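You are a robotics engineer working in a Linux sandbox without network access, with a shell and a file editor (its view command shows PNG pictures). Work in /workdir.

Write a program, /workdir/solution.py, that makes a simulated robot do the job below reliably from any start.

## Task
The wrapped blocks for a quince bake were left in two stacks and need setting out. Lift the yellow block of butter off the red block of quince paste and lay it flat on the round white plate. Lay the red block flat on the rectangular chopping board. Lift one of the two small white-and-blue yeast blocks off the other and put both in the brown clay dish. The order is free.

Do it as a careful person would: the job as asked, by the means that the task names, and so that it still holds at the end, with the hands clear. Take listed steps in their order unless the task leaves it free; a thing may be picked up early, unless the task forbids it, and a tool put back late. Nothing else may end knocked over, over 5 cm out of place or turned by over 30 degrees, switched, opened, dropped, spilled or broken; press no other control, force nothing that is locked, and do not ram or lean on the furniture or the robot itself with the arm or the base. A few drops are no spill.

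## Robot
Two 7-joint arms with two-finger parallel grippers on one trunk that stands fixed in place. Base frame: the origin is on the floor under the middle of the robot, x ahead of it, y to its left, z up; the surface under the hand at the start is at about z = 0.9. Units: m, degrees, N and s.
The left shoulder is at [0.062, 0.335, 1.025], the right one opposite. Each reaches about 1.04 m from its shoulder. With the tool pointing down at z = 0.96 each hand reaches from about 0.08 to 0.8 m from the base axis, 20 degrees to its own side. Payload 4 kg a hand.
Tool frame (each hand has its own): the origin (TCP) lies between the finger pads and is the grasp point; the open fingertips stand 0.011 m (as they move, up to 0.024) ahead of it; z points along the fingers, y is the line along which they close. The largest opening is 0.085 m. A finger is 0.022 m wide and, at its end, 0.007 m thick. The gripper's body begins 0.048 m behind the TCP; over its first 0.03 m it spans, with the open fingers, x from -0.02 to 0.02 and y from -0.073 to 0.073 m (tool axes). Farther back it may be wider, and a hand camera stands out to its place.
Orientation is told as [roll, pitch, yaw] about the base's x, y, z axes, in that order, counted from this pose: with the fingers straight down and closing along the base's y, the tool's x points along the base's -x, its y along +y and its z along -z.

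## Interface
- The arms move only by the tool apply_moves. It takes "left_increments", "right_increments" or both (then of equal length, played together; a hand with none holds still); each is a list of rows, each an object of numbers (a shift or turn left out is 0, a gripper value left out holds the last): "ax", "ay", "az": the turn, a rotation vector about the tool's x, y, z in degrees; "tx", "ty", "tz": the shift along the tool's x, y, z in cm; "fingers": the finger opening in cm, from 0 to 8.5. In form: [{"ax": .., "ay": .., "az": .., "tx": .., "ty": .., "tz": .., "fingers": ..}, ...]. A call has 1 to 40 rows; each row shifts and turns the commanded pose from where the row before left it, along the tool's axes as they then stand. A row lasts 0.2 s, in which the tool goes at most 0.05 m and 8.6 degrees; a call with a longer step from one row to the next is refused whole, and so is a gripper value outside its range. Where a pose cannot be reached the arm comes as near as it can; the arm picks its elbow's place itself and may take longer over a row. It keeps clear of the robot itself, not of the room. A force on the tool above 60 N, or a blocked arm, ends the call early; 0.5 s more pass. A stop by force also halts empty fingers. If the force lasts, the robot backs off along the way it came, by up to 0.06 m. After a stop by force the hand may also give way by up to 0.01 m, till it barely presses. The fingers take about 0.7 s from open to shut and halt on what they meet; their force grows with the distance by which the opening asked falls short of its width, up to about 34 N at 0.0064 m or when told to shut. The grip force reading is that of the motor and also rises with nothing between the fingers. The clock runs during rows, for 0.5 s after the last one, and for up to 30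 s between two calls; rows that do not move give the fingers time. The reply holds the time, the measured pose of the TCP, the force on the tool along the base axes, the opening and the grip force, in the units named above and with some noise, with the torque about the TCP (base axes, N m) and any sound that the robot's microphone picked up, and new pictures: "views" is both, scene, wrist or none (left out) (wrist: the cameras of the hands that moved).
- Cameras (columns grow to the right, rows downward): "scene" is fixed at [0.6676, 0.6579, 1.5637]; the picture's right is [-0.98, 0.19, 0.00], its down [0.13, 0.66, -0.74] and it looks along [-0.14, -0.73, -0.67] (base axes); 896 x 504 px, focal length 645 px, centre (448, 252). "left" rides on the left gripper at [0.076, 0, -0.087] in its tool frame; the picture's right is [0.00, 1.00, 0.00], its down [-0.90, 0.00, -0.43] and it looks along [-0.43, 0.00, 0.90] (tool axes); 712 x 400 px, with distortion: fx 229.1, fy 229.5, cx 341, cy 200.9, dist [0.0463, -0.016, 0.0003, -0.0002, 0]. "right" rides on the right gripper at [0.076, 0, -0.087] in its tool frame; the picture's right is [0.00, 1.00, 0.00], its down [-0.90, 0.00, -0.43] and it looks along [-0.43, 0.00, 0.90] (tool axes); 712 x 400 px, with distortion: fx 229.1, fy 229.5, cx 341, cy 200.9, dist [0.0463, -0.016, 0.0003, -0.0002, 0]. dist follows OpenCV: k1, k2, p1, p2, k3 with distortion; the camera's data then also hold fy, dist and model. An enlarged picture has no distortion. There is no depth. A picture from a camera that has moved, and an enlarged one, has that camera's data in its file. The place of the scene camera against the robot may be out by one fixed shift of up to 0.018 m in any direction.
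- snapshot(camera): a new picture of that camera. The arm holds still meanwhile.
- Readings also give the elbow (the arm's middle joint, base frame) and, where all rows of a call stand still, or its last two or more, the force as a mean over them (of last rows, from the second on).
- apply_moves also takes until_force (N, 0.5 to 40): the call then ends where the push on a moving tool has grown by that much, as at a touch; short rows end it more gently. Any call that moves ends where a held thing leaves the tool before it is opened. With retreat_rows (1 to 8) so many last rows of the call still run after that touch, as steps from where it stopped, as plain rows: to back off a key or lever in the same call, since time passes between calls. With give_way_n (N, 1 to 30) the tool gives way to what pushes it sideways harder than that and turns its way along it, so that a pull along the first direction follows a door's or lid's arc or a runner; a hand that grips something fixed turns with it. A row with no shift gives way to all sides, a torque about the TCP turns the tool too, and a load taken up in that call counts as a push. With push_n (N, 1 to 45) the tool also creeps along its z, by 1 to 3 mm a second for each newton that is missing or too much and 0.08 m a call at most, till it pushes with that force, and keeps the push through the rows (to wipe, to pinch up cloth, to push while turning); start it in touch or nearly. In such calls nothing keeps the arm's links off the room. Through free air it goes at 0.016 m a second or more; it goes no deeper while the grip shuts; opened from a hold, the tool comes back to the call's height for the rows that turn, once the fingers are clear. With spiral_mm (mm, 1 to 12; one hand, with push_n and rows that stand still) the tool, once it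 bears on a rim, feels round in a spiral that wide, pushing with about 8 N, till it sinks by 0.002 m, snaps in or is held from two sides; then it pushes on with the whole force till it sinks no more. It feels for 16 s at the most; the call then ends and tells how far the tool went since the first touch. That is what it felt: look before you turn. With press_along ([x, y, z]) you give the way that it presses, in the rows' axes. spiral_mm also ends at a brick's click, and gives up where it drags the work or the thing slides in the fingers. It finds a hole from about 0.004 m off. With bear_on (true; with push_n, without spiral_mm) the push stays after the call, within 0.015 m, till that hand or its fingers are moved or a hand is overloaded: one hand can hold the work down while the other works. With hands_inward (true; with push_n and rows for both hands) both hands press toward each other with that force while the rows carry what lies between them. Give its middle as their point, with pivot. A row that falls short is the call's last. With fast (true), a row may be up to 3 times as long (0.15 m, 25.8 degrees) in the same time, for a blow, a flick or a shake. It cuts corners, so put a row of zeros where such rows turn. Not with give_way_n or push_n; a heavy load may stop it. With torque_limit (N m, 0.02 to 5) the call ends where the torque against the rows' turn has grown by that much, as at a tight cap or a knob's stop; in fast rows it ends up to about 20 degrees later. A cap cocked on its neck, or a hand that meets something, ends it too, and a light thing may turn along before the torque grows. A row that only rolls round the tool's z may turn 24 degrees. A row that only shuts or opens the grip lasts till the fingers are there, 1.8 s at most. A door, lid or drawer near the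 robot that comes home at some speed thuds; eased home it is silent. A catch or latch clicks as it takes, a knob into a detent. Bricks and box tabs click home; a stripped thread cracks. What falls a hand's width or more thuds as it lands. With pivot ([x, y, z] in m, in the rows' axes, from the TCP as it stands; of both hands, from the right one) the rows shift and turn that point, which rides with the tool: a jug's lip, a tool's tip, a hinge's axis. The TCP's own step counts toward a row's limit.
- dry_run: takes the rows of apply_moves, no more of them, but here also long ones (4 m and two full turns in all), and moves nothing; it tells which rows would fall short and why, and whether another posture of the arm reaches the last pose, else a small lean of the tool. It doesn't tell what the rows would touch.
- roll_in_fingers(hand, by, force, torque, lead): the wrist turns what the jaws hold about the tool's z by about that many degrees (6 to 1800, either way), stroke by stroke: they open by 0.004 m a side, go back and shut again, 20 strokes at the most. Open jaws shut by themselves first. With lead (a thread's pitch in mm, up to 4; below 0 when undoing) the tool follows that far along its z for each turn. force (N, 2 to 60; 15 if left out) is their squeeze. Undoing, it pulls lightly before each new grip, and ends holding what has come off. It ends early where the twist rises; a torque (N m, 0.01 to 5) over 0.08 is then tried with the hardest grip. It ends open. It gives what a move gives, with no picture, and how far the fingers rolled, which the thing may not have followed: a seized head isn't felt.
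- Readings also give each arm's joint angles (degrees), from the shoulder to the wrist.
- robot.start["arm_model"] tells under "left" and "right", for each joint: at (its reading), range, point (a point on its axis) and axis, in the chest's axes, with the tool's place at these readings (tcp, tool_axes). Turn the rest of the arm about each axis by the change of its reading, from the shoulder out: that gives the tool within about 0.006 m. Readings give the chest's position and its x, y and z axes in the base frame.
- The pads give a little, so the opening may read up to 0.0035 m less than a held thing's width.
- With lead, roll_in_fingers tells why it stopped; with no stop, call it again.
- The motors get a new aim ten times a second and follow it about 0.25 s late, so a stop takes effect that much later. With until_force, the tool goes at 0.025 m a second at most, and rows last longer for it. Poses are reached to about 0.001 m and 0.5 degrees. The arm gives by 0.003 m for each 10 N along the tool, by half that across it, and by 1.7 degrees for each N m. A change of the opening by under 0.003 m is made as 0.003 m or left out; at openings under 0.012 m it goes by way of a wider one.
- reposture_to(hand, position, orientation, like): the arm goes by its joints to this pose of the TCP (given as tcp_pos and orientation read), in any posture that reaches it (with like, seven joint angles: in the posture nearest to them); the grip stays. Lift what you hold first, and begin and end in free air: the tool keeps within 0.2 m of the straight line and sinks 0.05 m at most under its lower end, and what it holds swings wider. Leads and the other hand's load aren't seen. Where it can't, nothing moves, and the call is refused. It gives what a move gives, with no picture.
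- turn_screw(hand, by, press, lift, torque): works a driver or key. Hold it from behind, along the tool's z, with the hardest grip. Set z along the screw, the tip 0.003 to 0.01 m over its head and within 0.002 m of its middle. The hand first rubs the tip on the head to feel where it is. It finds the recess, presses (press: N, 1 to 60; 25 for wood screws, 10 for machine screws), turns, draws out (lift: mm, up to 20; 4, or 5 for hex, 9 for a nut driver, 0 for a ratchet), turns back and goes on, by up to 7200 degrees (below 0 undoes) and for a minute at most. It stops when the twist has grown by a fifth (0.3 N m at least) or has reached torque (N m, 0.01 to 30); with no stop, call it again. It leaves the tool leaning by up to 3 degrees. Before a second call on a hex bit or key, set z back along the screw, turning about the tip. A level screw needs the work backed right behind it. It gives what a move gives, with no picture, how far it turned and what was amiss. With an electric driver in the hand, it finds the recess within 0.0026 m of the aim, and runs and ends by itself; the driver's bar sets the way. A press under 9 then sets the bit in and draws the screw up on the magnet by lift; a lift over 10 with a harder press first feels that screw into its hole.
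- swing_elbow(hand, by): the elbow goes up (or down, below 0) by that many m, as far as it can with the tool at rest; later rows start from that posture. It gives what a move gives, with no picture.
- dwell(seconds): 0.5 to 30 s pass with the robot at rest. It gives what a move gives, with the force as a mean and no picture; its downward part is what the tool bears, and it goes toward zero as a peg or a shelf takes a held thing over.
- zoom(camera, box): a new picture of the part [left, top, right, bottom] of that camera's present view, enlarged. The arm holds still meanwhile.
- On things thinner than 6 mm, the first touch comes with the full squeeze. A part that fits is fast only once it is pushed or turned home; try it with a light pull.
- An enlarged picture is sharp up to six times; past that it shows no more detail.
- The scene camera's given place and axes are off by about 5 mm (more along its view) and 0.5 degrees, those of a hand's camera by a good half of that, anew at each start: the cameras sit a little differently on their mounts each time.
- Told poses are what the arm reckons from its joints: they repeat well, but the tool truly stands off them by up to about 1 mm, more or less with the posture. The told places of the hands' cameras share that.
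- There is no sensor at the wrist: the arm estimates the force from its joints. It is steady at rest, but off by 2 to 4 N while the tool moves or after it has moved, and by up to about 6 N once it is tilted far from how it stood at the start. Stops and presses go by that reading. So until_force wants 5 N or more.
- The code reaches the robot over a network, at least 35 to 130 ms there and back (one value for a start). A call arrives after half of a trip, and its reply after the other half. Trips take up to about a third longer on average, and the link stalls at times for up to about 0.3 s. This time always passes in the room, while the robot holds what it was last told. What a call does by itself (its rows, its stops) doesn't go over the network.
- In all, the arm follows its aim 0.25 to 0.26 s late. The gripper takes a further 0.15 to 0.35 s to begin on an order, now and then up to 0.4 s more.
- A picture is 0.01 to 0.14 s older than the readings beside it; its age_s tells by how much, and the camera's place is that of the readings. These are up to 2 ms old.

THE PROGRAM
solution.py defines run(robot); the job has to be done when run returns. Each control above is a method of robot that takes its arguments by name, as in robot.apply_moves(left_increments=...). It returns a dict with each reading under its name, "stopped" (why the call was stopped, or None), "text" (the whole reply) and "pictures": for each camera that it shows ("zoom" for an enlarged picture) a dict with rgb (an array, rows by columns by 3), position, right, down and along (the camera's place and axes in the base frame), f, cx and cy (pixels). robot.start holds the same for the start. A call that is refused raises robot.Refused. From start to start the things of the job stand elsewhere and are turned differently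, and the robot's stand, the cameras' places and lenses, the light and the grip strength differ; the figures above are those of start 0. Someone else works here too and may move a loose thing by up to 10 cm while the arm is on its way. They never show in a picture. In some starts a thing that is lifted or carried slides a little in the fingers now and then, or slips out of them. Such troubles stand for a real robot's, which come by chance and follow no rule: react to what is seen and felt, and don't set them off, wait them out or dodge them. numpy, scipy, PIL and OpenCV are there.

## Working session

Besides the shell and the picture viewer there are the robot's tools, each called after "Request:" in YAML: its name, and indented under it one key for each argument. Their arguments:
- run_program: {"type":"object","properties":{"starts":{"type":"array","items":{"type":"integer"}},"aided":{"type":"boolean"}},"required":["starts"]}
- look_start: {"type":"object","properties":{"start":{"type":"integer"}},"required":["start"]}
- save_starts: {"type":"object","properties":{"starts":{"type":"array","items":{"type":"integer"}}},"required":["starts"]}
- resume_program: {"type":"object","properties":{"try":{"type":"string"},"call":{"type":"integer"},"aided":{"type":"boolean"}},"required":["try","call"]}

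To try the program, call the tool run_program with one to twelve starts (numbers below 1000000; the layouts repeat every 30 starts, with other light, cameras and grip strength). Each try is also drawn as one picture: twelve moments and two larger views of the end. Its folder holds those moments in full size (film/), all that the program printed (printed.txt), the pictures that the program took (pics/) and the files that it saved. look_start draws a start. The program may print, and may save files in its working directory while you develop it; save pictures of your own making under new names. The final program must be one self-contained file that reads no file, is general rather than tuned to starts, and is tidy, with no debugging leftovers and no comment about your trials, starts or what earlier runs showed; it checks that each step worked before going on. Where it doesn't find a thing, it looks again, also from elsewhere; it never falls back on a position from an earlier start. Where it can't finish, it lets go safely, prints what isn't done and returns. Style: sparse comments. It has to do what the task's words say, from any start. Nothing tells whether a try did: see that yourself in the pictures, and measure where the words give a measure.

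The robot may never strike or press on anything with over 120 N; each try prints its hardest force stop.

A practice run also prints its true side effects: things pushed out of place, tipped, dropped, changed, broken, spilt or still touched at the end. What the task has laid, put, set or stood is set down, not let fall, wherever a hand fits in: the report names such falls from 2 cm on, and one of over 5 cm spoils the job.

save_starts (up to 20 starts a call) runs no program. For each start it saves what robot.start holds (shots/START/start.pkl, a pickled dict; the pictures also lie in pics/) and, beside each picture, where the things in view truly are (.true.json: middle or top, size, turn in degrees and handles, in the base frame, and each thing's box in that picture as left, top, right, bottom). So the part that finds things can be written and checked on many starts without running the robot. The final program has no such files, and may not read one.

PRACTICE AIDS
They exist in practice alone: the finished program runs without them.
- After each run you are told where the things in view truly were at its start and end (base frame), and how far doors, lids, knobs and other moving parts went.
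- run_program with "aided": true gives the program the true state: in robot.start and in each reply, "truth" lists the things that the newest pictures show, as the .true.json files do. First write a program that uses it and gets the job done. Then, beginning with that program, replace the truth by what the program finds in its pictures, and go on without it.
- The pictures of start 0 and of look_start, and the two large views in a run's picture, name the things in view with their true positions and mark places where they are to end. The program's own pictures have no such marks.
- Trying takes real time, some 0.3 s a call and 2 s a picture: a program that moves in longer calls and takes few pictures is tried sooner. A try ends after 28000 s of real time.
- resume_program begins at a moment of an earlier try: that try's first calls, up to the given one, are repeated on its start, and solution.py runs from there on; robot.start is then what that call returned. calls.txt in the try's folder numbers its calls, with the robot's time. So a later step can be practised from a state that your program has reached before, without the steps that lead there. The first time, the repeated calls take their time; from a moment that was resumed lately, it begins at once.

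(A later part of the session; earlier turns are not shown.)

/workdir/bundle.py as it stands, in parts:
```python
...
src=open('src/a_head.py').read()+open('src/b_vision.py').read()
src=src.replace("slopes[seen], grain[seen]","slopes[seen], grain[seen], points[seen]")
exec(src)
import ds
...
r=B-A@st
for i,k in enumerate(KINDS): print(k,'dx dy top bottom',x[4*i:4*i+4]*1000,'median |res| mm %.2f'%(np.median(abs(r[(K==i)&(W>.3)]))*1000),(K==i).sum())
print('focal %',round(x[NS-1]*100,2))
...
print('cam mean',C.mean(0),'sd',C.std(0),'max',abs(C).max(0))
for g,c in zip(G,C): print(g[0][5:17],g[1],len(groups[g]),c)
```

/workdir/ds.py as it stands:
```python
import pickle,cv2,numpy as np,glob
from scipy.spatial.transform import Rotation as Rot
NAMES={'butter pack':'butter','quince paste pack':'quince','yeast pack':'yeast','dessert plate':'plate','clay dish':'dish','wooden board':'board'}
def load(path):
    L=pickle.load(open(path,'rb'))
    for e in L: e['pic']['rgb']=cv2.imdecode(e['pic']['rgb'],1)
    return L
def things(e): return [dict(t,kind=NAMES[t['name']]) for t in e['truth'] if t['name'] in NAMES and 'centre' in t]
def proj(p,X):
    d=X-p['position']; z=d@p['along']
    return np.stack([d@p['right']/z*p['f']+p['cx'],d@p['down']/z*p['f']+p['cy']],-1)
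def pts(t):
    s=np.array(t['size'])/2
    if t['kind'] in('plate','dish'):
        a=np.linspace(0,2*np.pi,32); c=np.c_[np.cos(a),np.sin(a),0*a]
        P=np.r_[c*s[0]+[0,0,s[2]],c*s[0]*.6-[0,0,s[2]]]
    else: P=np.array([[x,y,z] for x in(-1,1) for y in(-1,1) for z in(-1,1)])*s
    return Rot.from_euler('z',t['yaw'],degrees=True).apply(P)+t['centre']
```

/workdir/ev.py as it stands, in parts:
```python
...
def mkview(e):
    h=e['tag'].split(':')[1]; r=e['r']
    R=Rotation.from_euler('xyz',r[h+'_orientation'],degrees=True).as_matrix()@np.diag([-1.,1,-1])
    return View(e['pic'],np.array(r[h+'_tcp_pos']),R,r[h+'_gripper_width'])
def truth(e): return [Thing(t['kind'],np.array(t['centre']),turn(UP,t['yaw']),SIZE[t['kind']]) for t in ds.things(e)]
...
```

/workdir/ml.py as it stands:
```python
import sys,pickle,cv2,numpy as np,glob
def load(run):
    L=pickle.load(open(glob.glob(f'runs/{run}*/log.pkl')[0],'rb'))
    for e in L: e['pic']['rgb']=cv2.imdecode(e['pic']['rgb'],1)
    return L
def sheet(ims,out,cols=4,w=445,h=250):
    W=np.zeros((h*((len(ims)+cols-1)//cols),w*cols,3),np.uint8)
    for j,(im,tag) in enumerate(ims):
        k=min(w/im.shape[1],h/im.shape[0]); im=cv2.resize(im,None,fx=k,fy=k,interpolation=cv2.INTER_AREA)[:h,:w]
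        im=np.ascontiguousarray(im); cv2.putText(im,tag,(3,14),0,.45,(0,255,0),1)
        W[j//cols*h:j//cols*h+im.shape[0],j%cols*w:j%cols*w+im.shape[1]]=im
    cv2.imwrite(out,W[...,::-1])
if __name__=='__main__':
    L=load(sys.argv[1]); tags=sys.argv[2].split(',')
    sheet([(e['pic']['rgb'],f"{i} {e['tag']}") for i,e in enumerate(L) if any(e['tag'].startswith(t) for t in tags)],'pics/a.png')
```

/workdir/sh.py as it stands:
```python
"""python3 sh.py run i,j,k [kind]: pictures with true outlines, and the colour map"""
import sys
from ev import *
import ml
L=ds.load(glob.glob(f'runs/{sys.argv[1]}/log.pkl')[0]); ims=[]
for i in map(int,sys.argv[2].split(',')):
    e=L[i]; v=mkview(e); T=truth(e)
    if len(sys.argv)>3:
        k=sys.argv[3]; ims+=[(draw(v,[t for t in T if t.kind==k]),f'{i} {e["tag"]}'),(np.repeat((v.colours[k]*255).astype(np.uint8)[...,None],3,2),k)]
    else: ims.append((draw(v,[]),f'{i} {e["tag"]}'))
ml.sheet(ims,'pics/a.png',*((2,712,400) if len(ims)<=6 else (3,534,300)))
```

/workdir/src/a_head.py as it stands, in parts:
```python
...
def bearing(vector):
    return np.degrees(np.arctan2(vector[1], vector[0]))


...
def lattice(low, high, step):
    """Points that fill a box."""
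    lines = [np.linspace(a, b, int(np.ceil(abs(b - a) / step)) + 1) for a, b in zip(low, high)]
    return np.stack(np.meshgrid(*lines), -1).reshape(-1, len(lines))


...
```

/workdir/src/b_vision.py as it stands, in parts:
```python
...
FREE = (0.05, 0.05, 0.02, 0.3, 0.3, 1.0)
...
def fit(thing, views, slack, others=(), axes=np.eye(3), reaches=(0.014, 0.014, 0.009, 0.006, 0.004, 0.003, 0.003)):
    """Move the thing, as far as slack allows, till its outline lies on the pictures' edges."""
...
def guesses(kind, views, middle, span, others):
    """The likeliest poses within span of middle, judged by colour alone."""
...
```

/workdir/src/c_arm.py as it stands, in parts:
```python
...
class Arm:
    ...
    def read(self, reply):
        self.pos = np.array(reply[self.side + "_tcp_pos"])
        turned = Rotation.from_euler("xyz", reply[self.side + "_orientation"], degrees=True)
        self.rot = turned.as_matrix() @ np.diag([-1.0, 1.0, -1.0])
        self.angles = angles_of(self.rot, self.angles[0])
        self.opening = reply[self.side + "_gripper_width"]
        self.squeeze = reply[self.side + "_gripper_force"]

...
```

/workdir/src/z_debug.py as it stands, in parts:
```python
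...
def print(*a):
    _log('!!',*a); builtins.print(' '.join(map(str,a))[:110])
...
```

```bash
cd /workdir && grep -n "" runs/008_start11/log.txt | cut -c1-170 | sed -n '/set_out \[.first yeast/,$p' | grep -v "cpu" | sed 's/elb.*j67 \[[^]]*\]//' | head -150
```

```text
165:>> set_out ['first yeast']
166:   mv l 13  t 91.7 [0.2996, 0.3508, 1.2788] [0.3, 38.5, 168.1] w 0.0851 0.1 F [-1.1, 2.8, 0.8]   
167:   mv r 9  t 94.0 [0.3499, -0.124, 1.0488] [0.1, 24.5, -143.7] w 0.0851 0.0 F [1.6, 1.6, 0.8]   
168:   pic 22 ['locate'] [190, 18, 587, 241]
169:   mv r 2  t 95.2 [0.4142, -0.1288, 1.0504] [-0.1, 25.3, -148.9] w 0.0851 0.1 F [1.3, -0.2, 1.8]   
170:   pic 23 ['locate'] [144, 74, 536, 293]
171:     cand yeast [ 0.4508 -0.1057  0.9324] up2S tilt1 yaw90 m0.96 | err [ 0.8 -2.7 15.4] true yaw-90 tilt0
172:     cand yeast [ 0.4501 -0.1057  0.9498] up2 tilt0 yaw90 m0.86 | err [ 0.1 -2.7 -2.2] true yaw-90 tilt0
173:     cand yeast [ 0.4493 -0.1054  0.9504] up2 tilt2 yaw90 m0.82 | err [-0.7 -2.4 -1.6] true yaw-90 tilt0
175:   locate  yeast [ 0.4501 -0.1058  0.9525] up2 tilt0 yaw90 m0.93 | err [ 0.1 -2.8  0.5] true yaw-90 tilt0
176:>> pick ['first yeast']
177:   mv r 1  t 96.7 [0.4139, -0.1287, 1.0501] [0.0, 25.5, -149.4] w 0.0704 0.1 F [1.4, 0.2, 1.2]   
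178:   mv r 5  t 98.3 [0.431, -0.1058, 0.9996] [0.1, 24.9, 179.6] w 0.0704 0.1 F [0.2, 0.5, -0.6]   
179:   pic 24 ['seen_by'] [122, 94, 561, 340]
180:   seen_by  yeast [ 0.4502 -0.1048  0.9525] up2 tilt0 yaw90 m0.90 | err [ 0.2 -1.8  0.5] true yaw-90 tilt0
181:   mv r 1  t 99.3 [0.4321, -0.1045, 0.9982] [0.0, 25.0, -179.7] w 0.0704 0.0 F [1.4, -0.7, 0.3]   
182:   mv r 8 8 t 101.5 [0.4468, -0.1051, 0.9649] [0.1, 25.0, 179.8] w 0.07 0.1 F [-0.5, 0.3, 0.0]   
183:   pic 25 ['seen_by'] [61, 84, 623, 400]
184:   seen_by  yeast [ 0.4513 -0.1056  0.9525] up2 tilt0 yaw90 m0.70 | err [ 1.3 -2.6  0.5] true yaw-90 tilt0
185:   mv r 1  t 103.6 [0.4468, -0.105, 0.9652] [0.1, 25.0, 179.8] w 0.04 16.8 F [-0.6, 0.6, 0.0]   
186:>> put ['first yeast']
187:   mv r 9  t 106.0 [0.4864, -0.2938, 1.0062] [-0.1, 25.1, 170.1] w 0.04 16.5 F [1.4, -0.9, -0.1]   
188:   pic 26 ['check_load'] [0, 12, 690, 400]
189:   refit True dish [ 0.4665 -0.2872  0.921 ] up2 tilt0 yaw2 m0.94 | err [-1.5 -1.2 -0. ] true yaw169 tilt0
190:   check_load  yeast [ 0.4898 -0.2944  0.9935] up2 tilt0 yaw80 m0.90 | err [ 0.8 -0.4  0.5] true yaw-100 tilt3
191:   mv r 1  t 107.0 [0.4856, -0.2903, 1.0063] [-0.1, 25.0, 170.2] w 0.04 16.3 F [1.0, 0.2, 0.5]   
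192:   mv r 13 7 t 110.2 [0.486, -0.2901, 0.9465] [-0.2, 24.9, 169.7] w 0.04 16.5 F [1.0, -0.2, -0.1]   
193:   mv r 12 6 t 112.1 [0.4868, -0.29, 0.938] [-0.1, 24.9, 169.7] w 0.04 16.1 F [-0.4, 1.0, 0.5]  stopped in row 7 (right 
194:   pic 27 ['check_load'] [0, 11, 690, 400]
195:   refit True dish [ 0.4663 -0.2873  0.921 ] up2 tilt0 yaw6 m0.94 | err [-1.7 -1.3 -0. ] true yaw169 tilt0
196:   check_load  yeast [ 0.4861 -0.2899  0.9143] up2 tilt0 yaw80 m0.91 | err [-2.9  1.1 -9.7] true yaw-100 tilt2
197:   mv r 1  t 113.3 [0.4868, -0.29, 0.9379] [-0.1, 24.9, 169.7] w 0.0524 0.1 F [-0.1, 1.0, -0.1]   
198:   mv r 4  t 114.7 [0.4615, -0.2857, 0.9928] [-0.2, 25.0, 169.7] w 0.0524 0.1 F [0.3, 0.4, -1.0]   
199:   mv r 1  t 116.1 [0.4617, -0.2858, 0.9927] [-0.1, 24.9, 169.7] w 0.0851 0.1 F [0.4, 0.5, -1.0]   
200:   mv r 6  t 118.0 [0.3653, -0.2624, 1.0383] [0.4, 25.2, -166.3] w 0.0851 0.1 F [1.2, -0.1, 1.3]   
201:   pic 28 ['locate'] [212, 19, 577, 224]
202:   mv r 3  t 119.3 [0.44, -0.2964, 1.0396] [-0.3, 24.5, -173.6] w 0.0851 0.1 F [1.4, 1.2, 0.8]   
203:   pic 29 ['locate'] [159, 81, 523, 285]
204:     cand yeast [ 0.4909 -0.294   0.9179] up2 tilt4 yaw79 m0.95 | err [ 0.9 -3.  -5.1] true yaw-100 tilt0
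205:     cand yeast [ 0.4918 -0.2943  0.9153] up0 tilt12 yaw82 m0.74 | err [ 1.8 -3.3 -7.7] true yaw-100 tilt0
206:     cand yeast [ 0.4919 -0.2944  0.9151] up0 tilt12 yaw82 m0.74 | err [ 1.9 -3.4 -7.9] true yaw-100 tilt0
208:   refit True dish [ 0.4674 -0.2881  0.921 ] up2 tilt0 yaw3 m0.77 | err [-0.6 -2.1 -0. ] true yaw169 tilt0
209:   locate  yeast [ 0.4909 -0.294   0.9179] up2 tilt4 yaw79 m0.95 | err [ 0.9 -3.  -5.1] true yaw-100 tilt0
210:>> set_out ['second yeast']
211:   mv r 5  t 121.4 [0.3477, -0.1255, 1.0383] [0.6, 25.2, -143.7] w 0.0851 0.1 F [1.0, 0.5, 1.9]   
212:   pic 30 ['locate'] [199, 33, 569, 241]
213:   mv r 2  t 122.8 [0.4102, -0.1313, 1.0393] [-0.4, 24.8, -149.5] w 0.0851 0.0 F [1.0, 0.2, -0.4]   
214:   pic 31 ['locate'] [156, 79, 525, 286]
215:     cand yeast [ 0.4505 -0.1061  0.9137] up2 tilt4 yaw89 m0.95 | err [ 0.5 -2.1 -3.3] true yaw-90 tilt0
216:     cand yeast [ 0.4511 -0.1067  0.9113] up0 tilt10 yaw91 m0.74 | err [ 1.1 -2.7 -5.7] true yaw-90 tilt0
217:     cand yeast [ 0.451  -0.1065  0.9116] up0 tilt10 yaw91 m0.74 | err [ 1.  -2.5 -5.4] true yaw-90 tilt0
219:   locate  yeast [ 0.4495 -0.1059  0.9175] up2 tilt0 yaw89 m0.94 | err [-0.5 -1.9  0.5] true yaw-90 tilt0
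220:>> pick ['second yeast']
221:   mv r 1  t 124.4 [0.4103, -0.131, 1.0398] [-0.3, 24.8, -149.4] w 0.0704 0.0 F [0.9, 0.4, -1.4]   
222:   mv r 6  t 126.2 [0.4307, -0.1058, 0.9646] [0.1, 24.8, 179.2] w 0.0704 0.1 F [1.1, 1.0, -0.1]   
223:   pic 32 ['seen_by'] [122, 94, 561, 341]
224:!! second yeast: the second yeast is not where it was
225:   mv r 7  t 128.3 [0.3457, -0.1263, 1.0384] [-0.1, 25.3, -143.4] w 0.0704 0.1 F [1.4, 1.9, 0.4]   
226:   pic 33 ['locate'] [202, 32, 572, 240]
227:   mv r 2  t 129.6 [0.4101, -0.1315, 1.0406] [0.1, 24.8, -149.6] w 0.0704 0.1 F [1.2, 1.2, 0.9]   
228:   pic 34 ['locate'] [156, 80, 522, 286]
229:     cand yeast [ 0.5186 -0.0964  0.9157] up0 tilt15 yaw90 m0.72 | err [ 0.6 -3.4 -1.3] true yaw-87 tilt0
230:     cand yeast [ 0.5175 -0.0951  0.9177] up0 tilt19 yaw97 m0.71 | err [-0.5 -2.1  0.7] true yaw-87 tilt0
231:     cand yeast [ 0.322  -0.0373  0.9651] up2S tilt15 yaw-1 m0.01 | err [-196.    55.7   48.1] true yaw-87 tilt0
233:   mv r 1  t 130.8 [0.4128, -0.1118, 1.038] [-0.2, 25.1, -147.3] w 0.0704 0.0 F [1.2, 1.4, 0.9]   
234:   pic 35 ['locate'] [201, 31, 570, 238]
235:   mv r 2  t 132.2 [0.4774, -0.1192, 1.0398] [0.0, 25.1, -152.4] w 0.0704 0.1 F [1.2, 0.8, -0.1]   
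236:   pic 36 ['locate'] [158, 81, 523, 286]
237:     cand yeast [ 0.5189 -0.0952  0.9148] up2 tilt4 yaw93 m0.95 | err [ 0.9 -2.2 -2.2] true yaw-87 tilt0
238:     cand yeast [ 0.5192 -0.0954  0.9131] up0 tilt7 yaw93 m0.69 | err [ 1.2 -2.4 -3.9] true yaw-87 tilt0
239:     cand yeast [ 0.5193 -0.0953  0.9127] up0 tilt7 yaw93 m0.68 | err [ 1.3 -2.3 -4.3] true yaw-87 tilt0
241:   locate  yeast [ 0.5189 -0.0952  0.9148] up2 tilt4 yaw93 m0.95 | err [ 0.9 -2.2 -2.2] true yaw-87 tilt0
242:>> pick ['second yeast']
243:   mv r 1  t 133.8 [0.4773, -0.1192, 1.0398] [0.0, 25.2, -152.4] w 0.0513 0.0 F [1.2, 0.9, -0.2]   
244:   mv r 7  t 135.8 [0.4948, -0.0962, 0.964] [1.7, 28.8, -176.6] w 0.0513 0.0 F [1.6, 0.7, 0.3]   
245:   pic 37 ['seen_by'] [126, 94, 555, 335]
246:   seen_by  yeast [ 0.5186 -0.0941  0.9148] up2 tilt4 yaw93 m0.93 | err [ 0.6 -1.1 -2.2] true yaw-87 tilt0
247:   mv r 1  t 136.8 [0.4955, -0.0934, 0.9611] [1.5, 28.9, -176.0] w 0.0513 0.0 F [0.5, 0.7, -0.8]   
248:   mv r 8 8 t 138.9 [0.5146, -0.0945, 0.9269] [1.6, 28.8, -176.0] w 0.0513 0.2 F [0.2, -0.3, 0.8]   
249:   pic 38 ['seen_by'] [61, 84, 623, 400]
250:!! second yeast: the second yeast is not where it was
251:   mv r 9  t 141.6 [0.412, -0.1106, 1.0384] [-0.1, 25.4, -146.8] w 0.0513 0.2 F [3.8, -0.2, 0.9]   
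252:   pic 39 ['locate'] [203, 32, 568, 237]
253:   mv r 2  t 143.1 [0.4781, -0.1169, 1.0396] [0.0, 25.0, -152.4] w 0.0513 0.1 F [0.0, 1.7, 0.5]   
254:   pic 40 ['locate'] [158, 82, 522, 287]
255:     cand yeast [ 0.5986 -0.0651  0.9275] up2 tilt12 yaw89 m0.53 | err [80.6 27.9 10.5] true yaw-87 tilt0
256:     cand yeast [ 0.6001 -0.068   0.9266] up0 tilt9 yaw87 m0.54 | err [82.1 25.   9.6] true yaw-87 tilt0
257:     cand yeast [ 0.5989 -0.0684  0.9312] up2 tilt5 yaw-7 m0.49 | err [80.9 24.6 14.2] true yaw-87 tilt0
259:   mv r 3  t 144.5 [0.4309, -0.1111, 1.1491] [0.0, 25.3, -148.9] w 0.0513 0.1 F [0.0, -0.4, -0.1]   
260:   pic 41 ['leads'] [115, 21, 613, 301]
261:     cand yeast [ 0.5169 -0.0954  0.9205] up2 tilt0 yaw93 m0.88 | err [-1.1 -2.4  3.5] true yaw-87 tilt0
262:     cand yeast [ 0.5163 -0.0954  0.923 ] up0 tilt0 yaw99 m0.71 | err [-1.7 -2.4  6. ] true yaw-87 tilt0
263:     cand yeast [ 0.5148 -0.0953  0.945 ] up0 tilt0 yaw93 m0.67 | err [-3.2 -2.3 28. ] true yaw-87 tilt0
265:   mv r 3  t 146.2 [0.4106, -0.112, 1.0395] [0.3, 24.5, -146.7] w 0.0513 0.0 F [1.9, 1.8, 0.9]   
266:   pic 42 ['locate'] [198, 26, 573, 236]
267:   mv r 2  t 147.6 [0.4761, -0.1187, 1.0386] [-0.1, 25.2, -152.5] w 0.0513 0.0 F [-0.2, 1.1, -1.1]   
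268:   pic 43 ['locate'] [153, 79, 527, 289]
269:     cand yeast [ 0.5187 -0.0949  0.9124] up2 tilt2 yaw93 m0.97 | err [ 0.7 -1.9 -4.6] true yaw-87 tilt0
270:     cand yeast [ 0.5957 -0.0652  0.934 ] up2 tilt13 yaw89 m0.56 | err [77.7 27.8 17. ] true yaw-87 tilt0
271:     cand yeast [ 0.598  -0.065   0.9289] up2 tilt12 yaw90 m0.55 | err [80.  28.  11.9] true yaw-87 tilt0
273:   locate  yeast [ 0.5182 -0.0951  0.9175] up2 tilt0 yaw92 m0.93 | err [ 0.2 -2.1  0.5] true yaw-87 tilt0
274:>> pick ['second yeast']
275:   mv r 1  t 149.2 [0.4759, -0.1187, 1.0388] [-0.1, 25.3, -152.5] w 0.0704 0.1 F [-0.2, 1.2, -1.1]   
276:   mv r 6  t 151.1 [0.4983, -0.0953, 0.9659] [0.2, 24.9, -177.4] w 0.0704 0.0 F [2.0, -0.1, 0.6]   
277:   pic 44 ['seen_by'] [125, 94, 560, 338]
278:   seen_by  yeast [ 0.5184 -0.0943  0.9175] up2 tilt0 yaw93 m0.83 | err [ 0.4 -1.3  0.5] true yaw-87 tilt0
279:   mv r 1  t 152.1 [0.4998, -0.0951, 0.9626] [-0.4, 25.0, -176.7] w 0.0704 0.0 F [0.4, 0.5, 1.3]   
280:   mv r 8 8 t 154.3 [0.5161, -0.0954, 0.9292] [0.3, 24.9, -176.9] w 0.0704 0.1 F [0.5, -0.5, 0.5]   
281:   pic 45 ['seen_by'] [58, 82, 623, 400]
282:   seen_by  yeast [ 0.5193 -0.0947  0.9175] up2 tilt0 yaw92 m0.54 | err [ 1.3 -1.7  0.5] true yaw-87 tilt0
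283:   mv r 1  t 156.4 [0.516, -0.0951, 0.9297] [0.1, 24.9, -177.0] w 0.04 16.2 F [0.8, -0.6, 3.5]   
284:>> put ['second yeast']
285:   mv r 11  t 159.2 [0.4423, -0.2839, 1.0058] [0.3, 24.8, 170.3] w 0.04 16.4 F [1.5, 0.8, -0.3]   
286:   pic 46 ['check_load'] [0, 10, 693, 400]
287:   refit True dish [ 0.4659 -0.2875  0.921 ] up2 tilt0 yaw5 m0.77 | err [-2.1 -1.5 -0. ] true yaw169 tilt0
288:   refit True yeast [ 0.4904 -0.2932  0.9179] up2 tilt4 yaw80 m0.91 | err [ 0.4 -2.2 -5.1] true yaw-100 tilt0
289:   check_load  yeast [ 0.4371 -0.2832  0.9451] up2 tilt1 yaw80 m0.86 | err [ -7.9   0.8 -46.9] true yaw-100 tilt3
290:   mv r 1  t 160.2 [0.448, -0.2839, 1.0063] [-0.4, 25.7, 170.0] w 0.04 16.5 F [0.8, 0.6, -0.7]   
291:   mv r 3 7 t 161.3 [0.4475, -0.2843, 0.9946] [0.1, 25.8, 169.7] w 0.04 16.2 F [2.3, 0.4, -0.9]   
292:   mv r 12 6 t 164.3 [0.4482, -0.2845, 0.972] [0.1, 25.8, 170.3] w 0.04 16.1 F [0.6, 0.3, -1.6]   
293:   pic 47 ['check_load'] [79, 71, 604, 366]
294:   refit True dish [ 0.4654 -0.2872  0.921 ] up2 tilt0 yaw7 m0.85 | err [-2.6 -1.2 -0. ] true yaw169 tilt0
295:   refit True yeast [ 0.4895 -0.2926  0.9179] up2 tilt4 yaw79 m0.93 | err [-0.5 -1.6 -5.1] true yaw-100 tilt0
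296:   check_load  yeast [ 0.4488 -0.2845  0.9261] up2 tilt1 yaw80 m0.80 | err [ -1.2   0.5 -31.9] true yaw-100 tilt4
297:   mv r 4  t 165.9 [0.4419, -0.2834, 1.0405] [0.2, 25.4, 169.8] w 0.04 16.7 F [2.6, 0.4, -0.5]   
298:   pic 48 ['check_load'] [58, 54, 625, 373]
299:   refit True dish [ 0.4664 -0.2874  0.921 ] up2 tilt0 yaw4 m0.84 | err [-1.6 -1.4 -0. ] true yaw169 tilt0
300:   refit True yeast [ 0.4903 -0.2931  0.9179] up2 tilt4 yaw79 m0.95 | err [ 0.3 -2.1 -5.1] true yaw-100 tilt0
301:   check_load  yeast [ 0.4377 -0.2827  0.9804] up2 tilt0 yaw80 m0.87 | err [ -6.3   1.3 -46.6] true yaw-100 tilt3
302:   mv r 1  t 167.1 [0.4476, -0.2843, 1.041] [-0.4, 25.6, 170.0] w 0.04 15.9 F [1.8, 0.6, -1.0]   
303:   mv r 10 7 t 169.7 [0.4475, -0.2838, 0.992] [0.1, 25.7, 170.2] w 0.04 16.9 F [0.5, 0.0, -0.6]   
304:   mv r 11 6 t 172.5 [0.4475, -0.2838, 0.9719] [0.2, 25.7, 169.7] w 0.04 16.7 F [1.3, -0.2, -0.6]   
305:   pic 49 ['check_load'] [78, 70, 605, 366]
306:   refit True dish [ 0.4655 -0.287   0.921 ] up2 tilt0 yaw2 m0.85 | err [-2.5 -1.  -0. ] true yaw169 tilt0
307:   refit True yeast [ 0.4902 -0.2929  0.9179] up2 tilt4 yaw80 m0.86 | err [ 0.2 -1.9 -5.1] true yaw-100 tilt0
308:   check_load  yeast [ 0.4481 -0.2839  0.9256] up2 tilt1 yaw80 m0.79 | err [ -1.9   1.1 -32.4] true yaw-101 tilt4
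309:   mv r 4  t 174.3 [0.4428, -0.2837, 1.0409] [-0.3, 24.9, 170.0] w 0.04 16.0 F [1.2, 0.2, -1.4]   
310:   pic 50 ['check_load'] [58, 54, 625, 372]
311:   refit True dish [ 0.4659 -0.287   0.921 ] up2 tilt0 yaw3 m0.84 | err [-2.1 -1.  -0. ] true yaw169 tilt0
312:   refit True yeast [ 0.4899 -0.2924  0.9179] up2 tilt4 yaw79 m0.95 | err [-0.1 -1.4 -5.1] true yaw-100 tilt0
313:   check_load  yeast [ 0.4372 -0.2823  0.9795] up2 tilt1 yaw80 m0.89 | err [ -7.8   0.7 -47.5] true yaw-100 tilt3
314:   mv r 1  t 175.3 [0.4486, -0.2838, 1.0409] [0.3, 25.5, 170.2] w 0.04 16.3 F [0.2, 1.4, -0.8]   
315:   mv r 10 7 t 177.9 [0.4476, -0.2843, 0.9953] [-0.1, 25.4, 170.0] w 0.04 16.0 F [1.0, -0.7, 0.3]   
316:   mv r 12 6 t 180.9 [0.4491, -0.2841, 0.9735] [0.0, 24.9, 170.0] w 0.04 16.7 F [2.3, -1.5, -0.6]   
317:   pic 51 ['check_load'] [79, 71, 604, 366]
318:   refit True dish [ 0.4656 -0.287   0.921 ] up2 tilt0 yaw0 m0.87 | err [-2.4 -1.  -0. ] true yaw169 tilt0
319:   refit True yeast [ 0.4897 -0.2925  0.9179] up2 tilt4 yaw79 m0.95 | err [-0.3 -1.5 -5.1] true yaw-100 tilt0
320:   check_load  yeast [ 0.449  -0.2839  0.9276] up2 tilt0 yaw80 m0.78 | err [ -2.    1.1 -32.4] true yaw-100 tilt3
321:   mv r 4  t 182.4 [0.4429, -0.283, 1.04] [0.0, 24.9, 170.1] w 0.04 15.9 F [2.2, 0.9, -1.7]   
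322:   pic 52 ['check_load'] [58, 54, 625, 373]
```

```bash
cd /workdir && python3 sh.py 008_start11 25,27,38,45,46,47
```

```text
(no output)
```

View /workdir/pics/a.png

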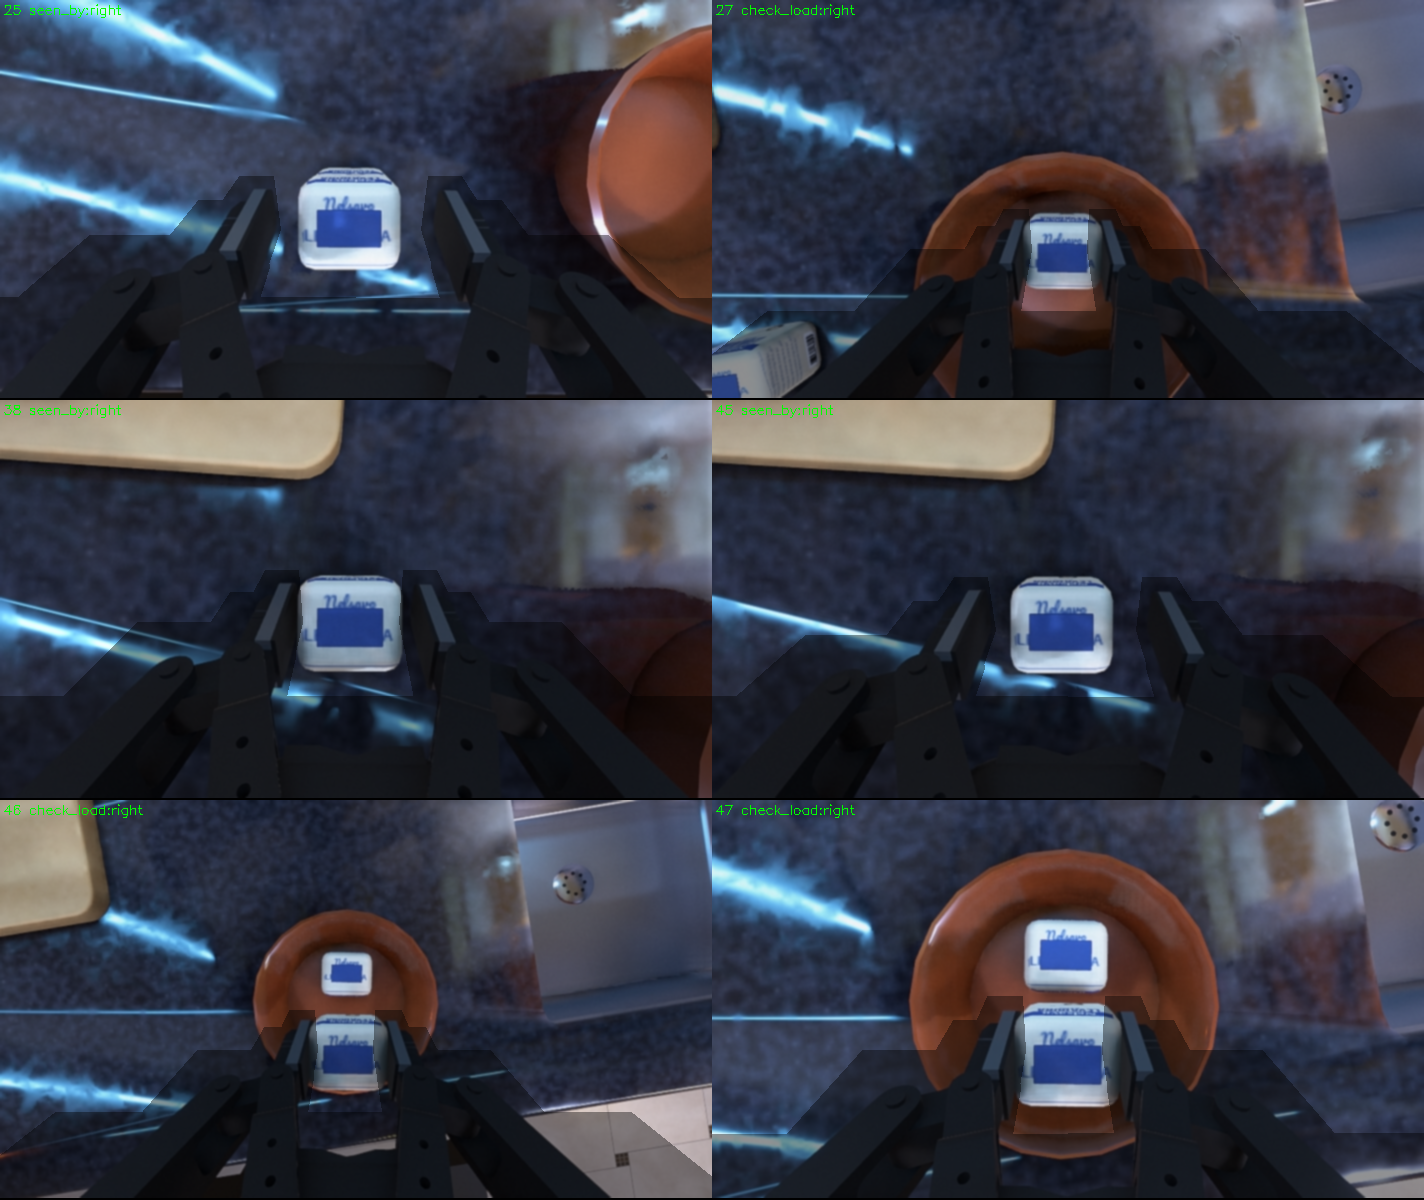

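```bash
cd /workdir && python3 - <<'E'
s=open('bundle.py').read()
s=s.replace("exec(src)","src=src.replace('lattice((0, 0, 0), (1, 1, 1), 1)[1:]','lattice((0, 0, 0), (1, 1, 1), 0.5)[1:]').replace('EDGE_RADIUS = 0.004','EDGE_RADIUS = '+sys.argv[4])\nexec(src)")
s=s.replace("for g,c in zip(G,C)","for g,c in []")
s=s.replace("'median |res| mm %.2f'%(np.median(abs(r[(K==i)&(W>.3)]))*1000)","'mean |res| mm %.3f'%(np.mean(np.minimum(.0015,abs(r[(K==i)&(W>.3)])))*1000)")
open('bundle.py','w').write(s)
E
nproc; for r in 0.004 0.006 0.008 0.010; do (OMP_NUM_THREADS=1 python3 bundle.py 004,005,008 40 0.0001 $r > /tmp/b$r.txt &) ; done; sleep 75; tail -n 9 /tmp/b0.0*.txt
```

```text
2
==> /tmp/b0.004.txt <==

==> /tmp/b0.006.txt <==

==> /tmp/b0.008.txt <==

==> /tmp/b0.010.txt <==
```

```bash
sleep 30; tail -n 9 /tmp/b0.0*.txt; free -g; pgrep -a python
```

```text
==> /tmp/b0.004.txt <==

==> /tmp/b0.006.txt <==

==> /tmp/b0.008.txt <==

==> /tmp/b0.010.txt <==
               total        used        free      shared  buff/cache   available
Mem:               3           2           1           0           0           1
Swap:              0           0           0
2081 [python3.13]
```

```bash
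cd /workdir; sleep 15; cat /tmp/b0.010.txt; for r in 0.004 0.006 0.008; do echo R=$r; python3 bundle.py 004,005,008 40 0.0001 $r; done
```

```text
butter dx dy top bottom [0.8 0.3 0.  3.3] mean |res| mm 0.593 3862
quince dx dy top bottom [ 0.8  0.3 -0.1  3.3] mean |res| mm 0.479 5930
yeast dx dy top bottom [ 0.5  0.3  1.6 -1.2] mean |res| mm 0.647 12638
plate dx dy top bottom [-0.3  0.  -5.4 -0. ] mean |res| mm 0.542 2199
dish dx dy top bottom [ -0.5   0.   -1.9 -14.1] mean |res| mm 0.407 4269
board dx dy top bottom [-0.3 -0.3 -2.8 -0.7] mean |res| mm 0.347 2440
focal % 0.0
cam mean [-0.59 -0.61 -0.45  0.04  0.02 -0.07] sd [1.33 1.68 3.09 0.18 0.17 0.22] max [4.63 4.28 8.22 0.54 0.42 0.6 ]
R=0.004
butter dx dy top bottom [-0.1 -0.4 -3.6 -0.1] mean |res| mm 0.605 3874
quince dx dy top bottom [-0.1 -0.5 -3.1  0.2] mean |res| mm 0.468 5924
yeast dx dy top bottom [-0.3 -0.5 -1.9 -5.1] mean |res| mm 0.591 12345
plate dx dy top bottom [-0.3  0.  -5.5  0. ] mean |res| mm 0.553 2154
dish dx dy top bottom [ -0.5   0.   -1.8 -14.3] mean |res| mm 0.401 4266
board dx dy top bottom [-0.4 -0.3 -2.8 -0.6] mean |res| mm 0.345 2413
focal % 0.0
cam mean [-0.65 -0.56 -0.42  0.06  0.03 -0.06] sd [1.35 1.66 3.06 0.19 0.17 0.21] max [4.62 4.36 8.1  0.56 0.42 0.6 ]
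R=0.006
butter dx dy top bottom [ 0.1 -0.2 -2.4  0.8] mean |res| mm 0.569 3867
quince dx dy top bottom [ 0.2 -0.3 -2.1  1.1] mean |res| mm 0.434 5916
yeast dx dy top bottom [-0.  -0.3 -0.7 -3.8] mean |res| mm 0.558 12463
plate dx dy top bottom [-0.3  0.  -5.4 -0. ] mean |res| mm 0.551 2175
dish dx dy top bottom [ -0.5   0.   -1.7 -14.2] mean |res| mm 0.402 4269
board dx dy top bottom [-0.4 -0.3 -2.7 -0.8] mean |res| mm 0.345 2423
focal % 0.0
cam mean [-0.64 -0.59 -0.52  0.05  0.03 -0.06] sd [1.37 1.67 3.06 0.2  0.18 0.22] max [4.65 4.41 8.04 0.57 0.46 0.61]
R=0.008
butter dx dy top bottom [ 0.4  0.1 -1.3  2. ] mean |res| mm 0.562 3867
quince dx dy top bottom [ 0.5  0.  -1.1  2.2] mean |res| mm 0.441 5917
yeast dx dy top bottom [ 0.2 -0.   0.4 -2.5] mean |res| mm 0.575 12535
plate dx dy top bottom [-0.3  0.  -5.4  0. ] mean |res| mm 0.543 2194
dish dx dy top bottom [ -0.5   0.   -1.8 -14.1] mean |res| mm 0.404 4268
board dx dy top bottom [-0.4 -0.3 -2.7 -0.8] mean |res| mm 0.346 2432
focal % 0.0
cam mean [-0.63 -0.59 -0.48  0.05  0.03 -0.06] sd [1.36 1.68 3.08 0.19 0.17 0.22] max [4.69 4.36 8.14 0.56 0.49 0.61]
```

```bash
cd /workdir && python3 sh.py 008_start11 39,40,46 yeast
```

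```text
(no output)
```

View /workdir/pics/a.png

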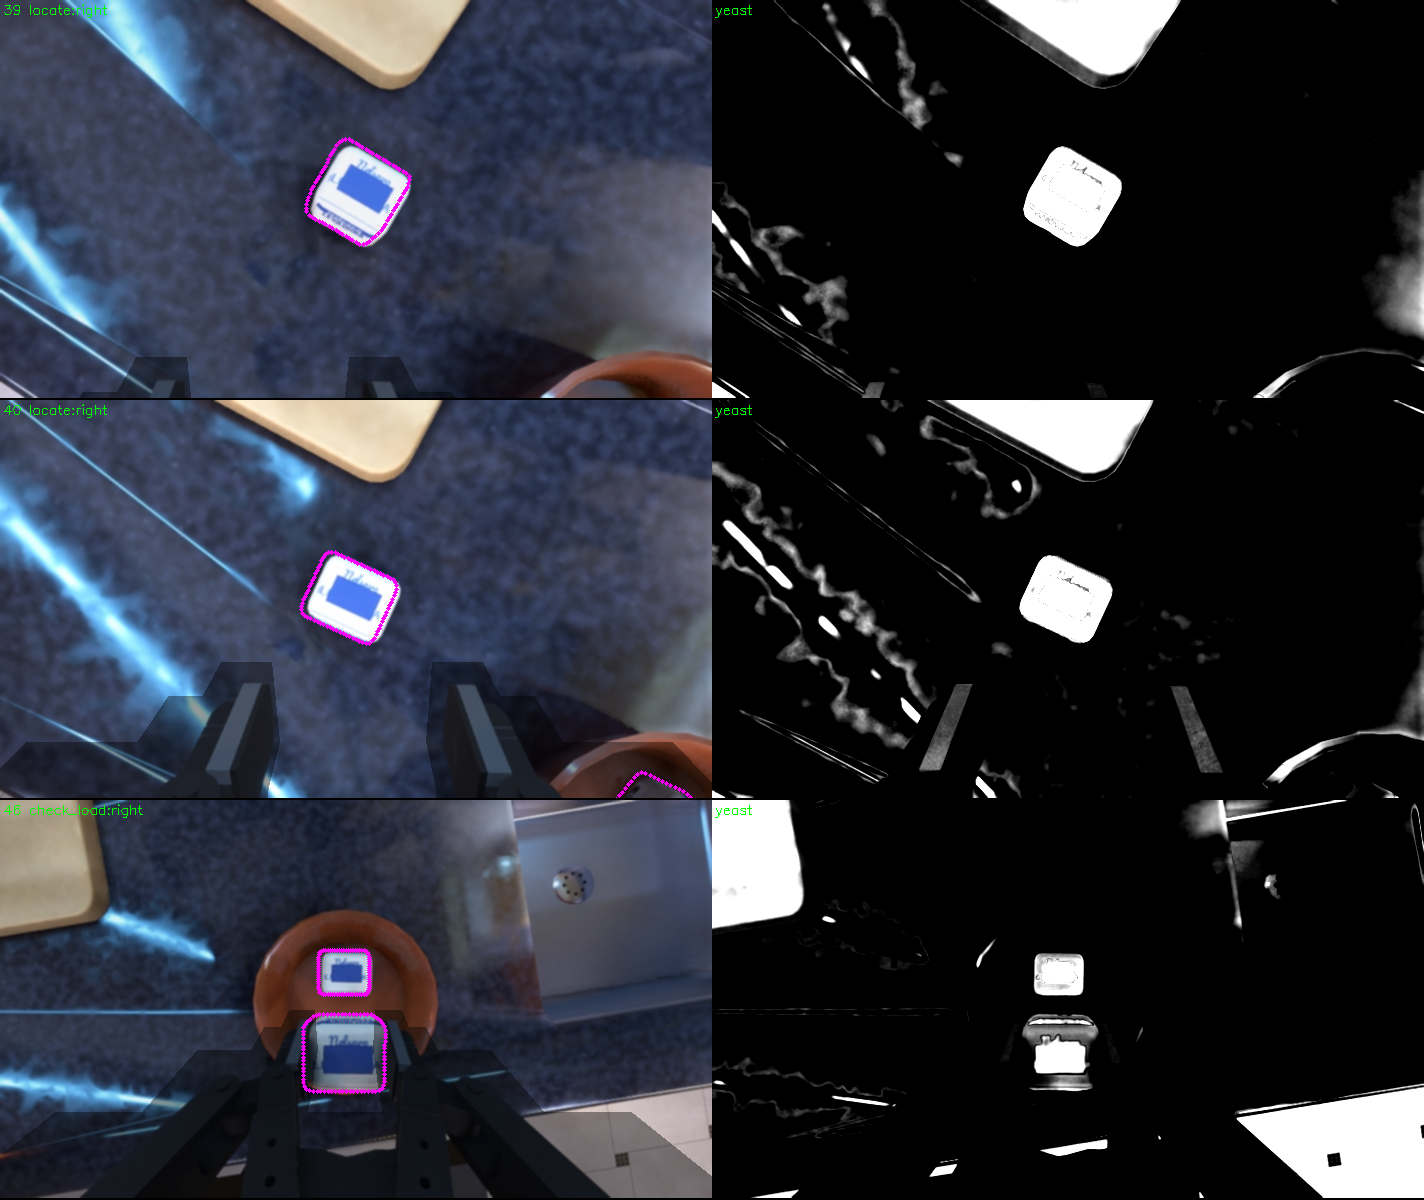

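```bash
cd /workdir && cat > /tmp/d.py <<'E'
import sys; sys.path.insert(0,'.')
from ev import *
L=ds.load('runs/008_start11/log.pkl')
V=[mkview(L[i]) for i in (39,40)]; T=truth(L[40]); 
for g in guesses('yeast',V,(.5186,-.094),.18,[]):
    f=fit(g,V,FREE); print(g.pos.round(3),g.size,g.upright_axis,round(bearing(g.rot[:,1])),'->',f.pos.round(3),round(f.tilt),round(f.bottom,3),round(f.match,2))
E
python3 /tmp/d.py
```

```text
[ 0.513 -0.094  0.923] (0.04, 0.035, 0.035) 0 90 -> [ 0.52  -0.095  0.909] 12 0.886 0.76
[ 0.513 -0.094  0.921] (0.04, 0.035, 0.035) 2 90 -> [ 0.522 -0.094  0.905] 26 0.881 0.66
[ 0.591 -0.067  0.921] (0.04, 0.035, 0.035) 2 180 -> [ 0.598 -0.065  0.927] 11 0.907 0.53
[ 0.588 -0.07   0.923] (0.04, 0.035, 0.035) 0 90 -> [ 0.6   -0.068  0.927] 10 0.905 0.54
[ 0.51  -0.097  0.943] (0.04, 0.035, 0.035) 2 90 -> [ 0.521 -0.095  0.905] 26 0.881 0.66
[ 0.513 -0.097  0.945] (0.04, 0.035, 0.035) 0 90 -> [ 0.52  -0.094  0.91 ] 16 0.886 0.85
[ 0.507 -0.097  0.938] (0.04, 0.035, 0.07) 2 90 -> [ 0.527 -0.097  0.883] 13 0.845 0.51
[ 0.582 -0.073  0.945] (0.04, 0.035, 0.035) 0 90 -> [ 0.598 -0.068  0.932] 10 0.91 0.54
[ 0.576 -0.07   0.943] (0.04, 0.035, 0.035) 2 90 -> [ 0.599 -0.069  0.93 ] 5 0.912 0.5
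[ 0.567 -0.07   0.938] (0.04, 0.035, 0.07) 2 90 -> [ 0.571 -0.067  0.939] 7 0.902 0.16
```

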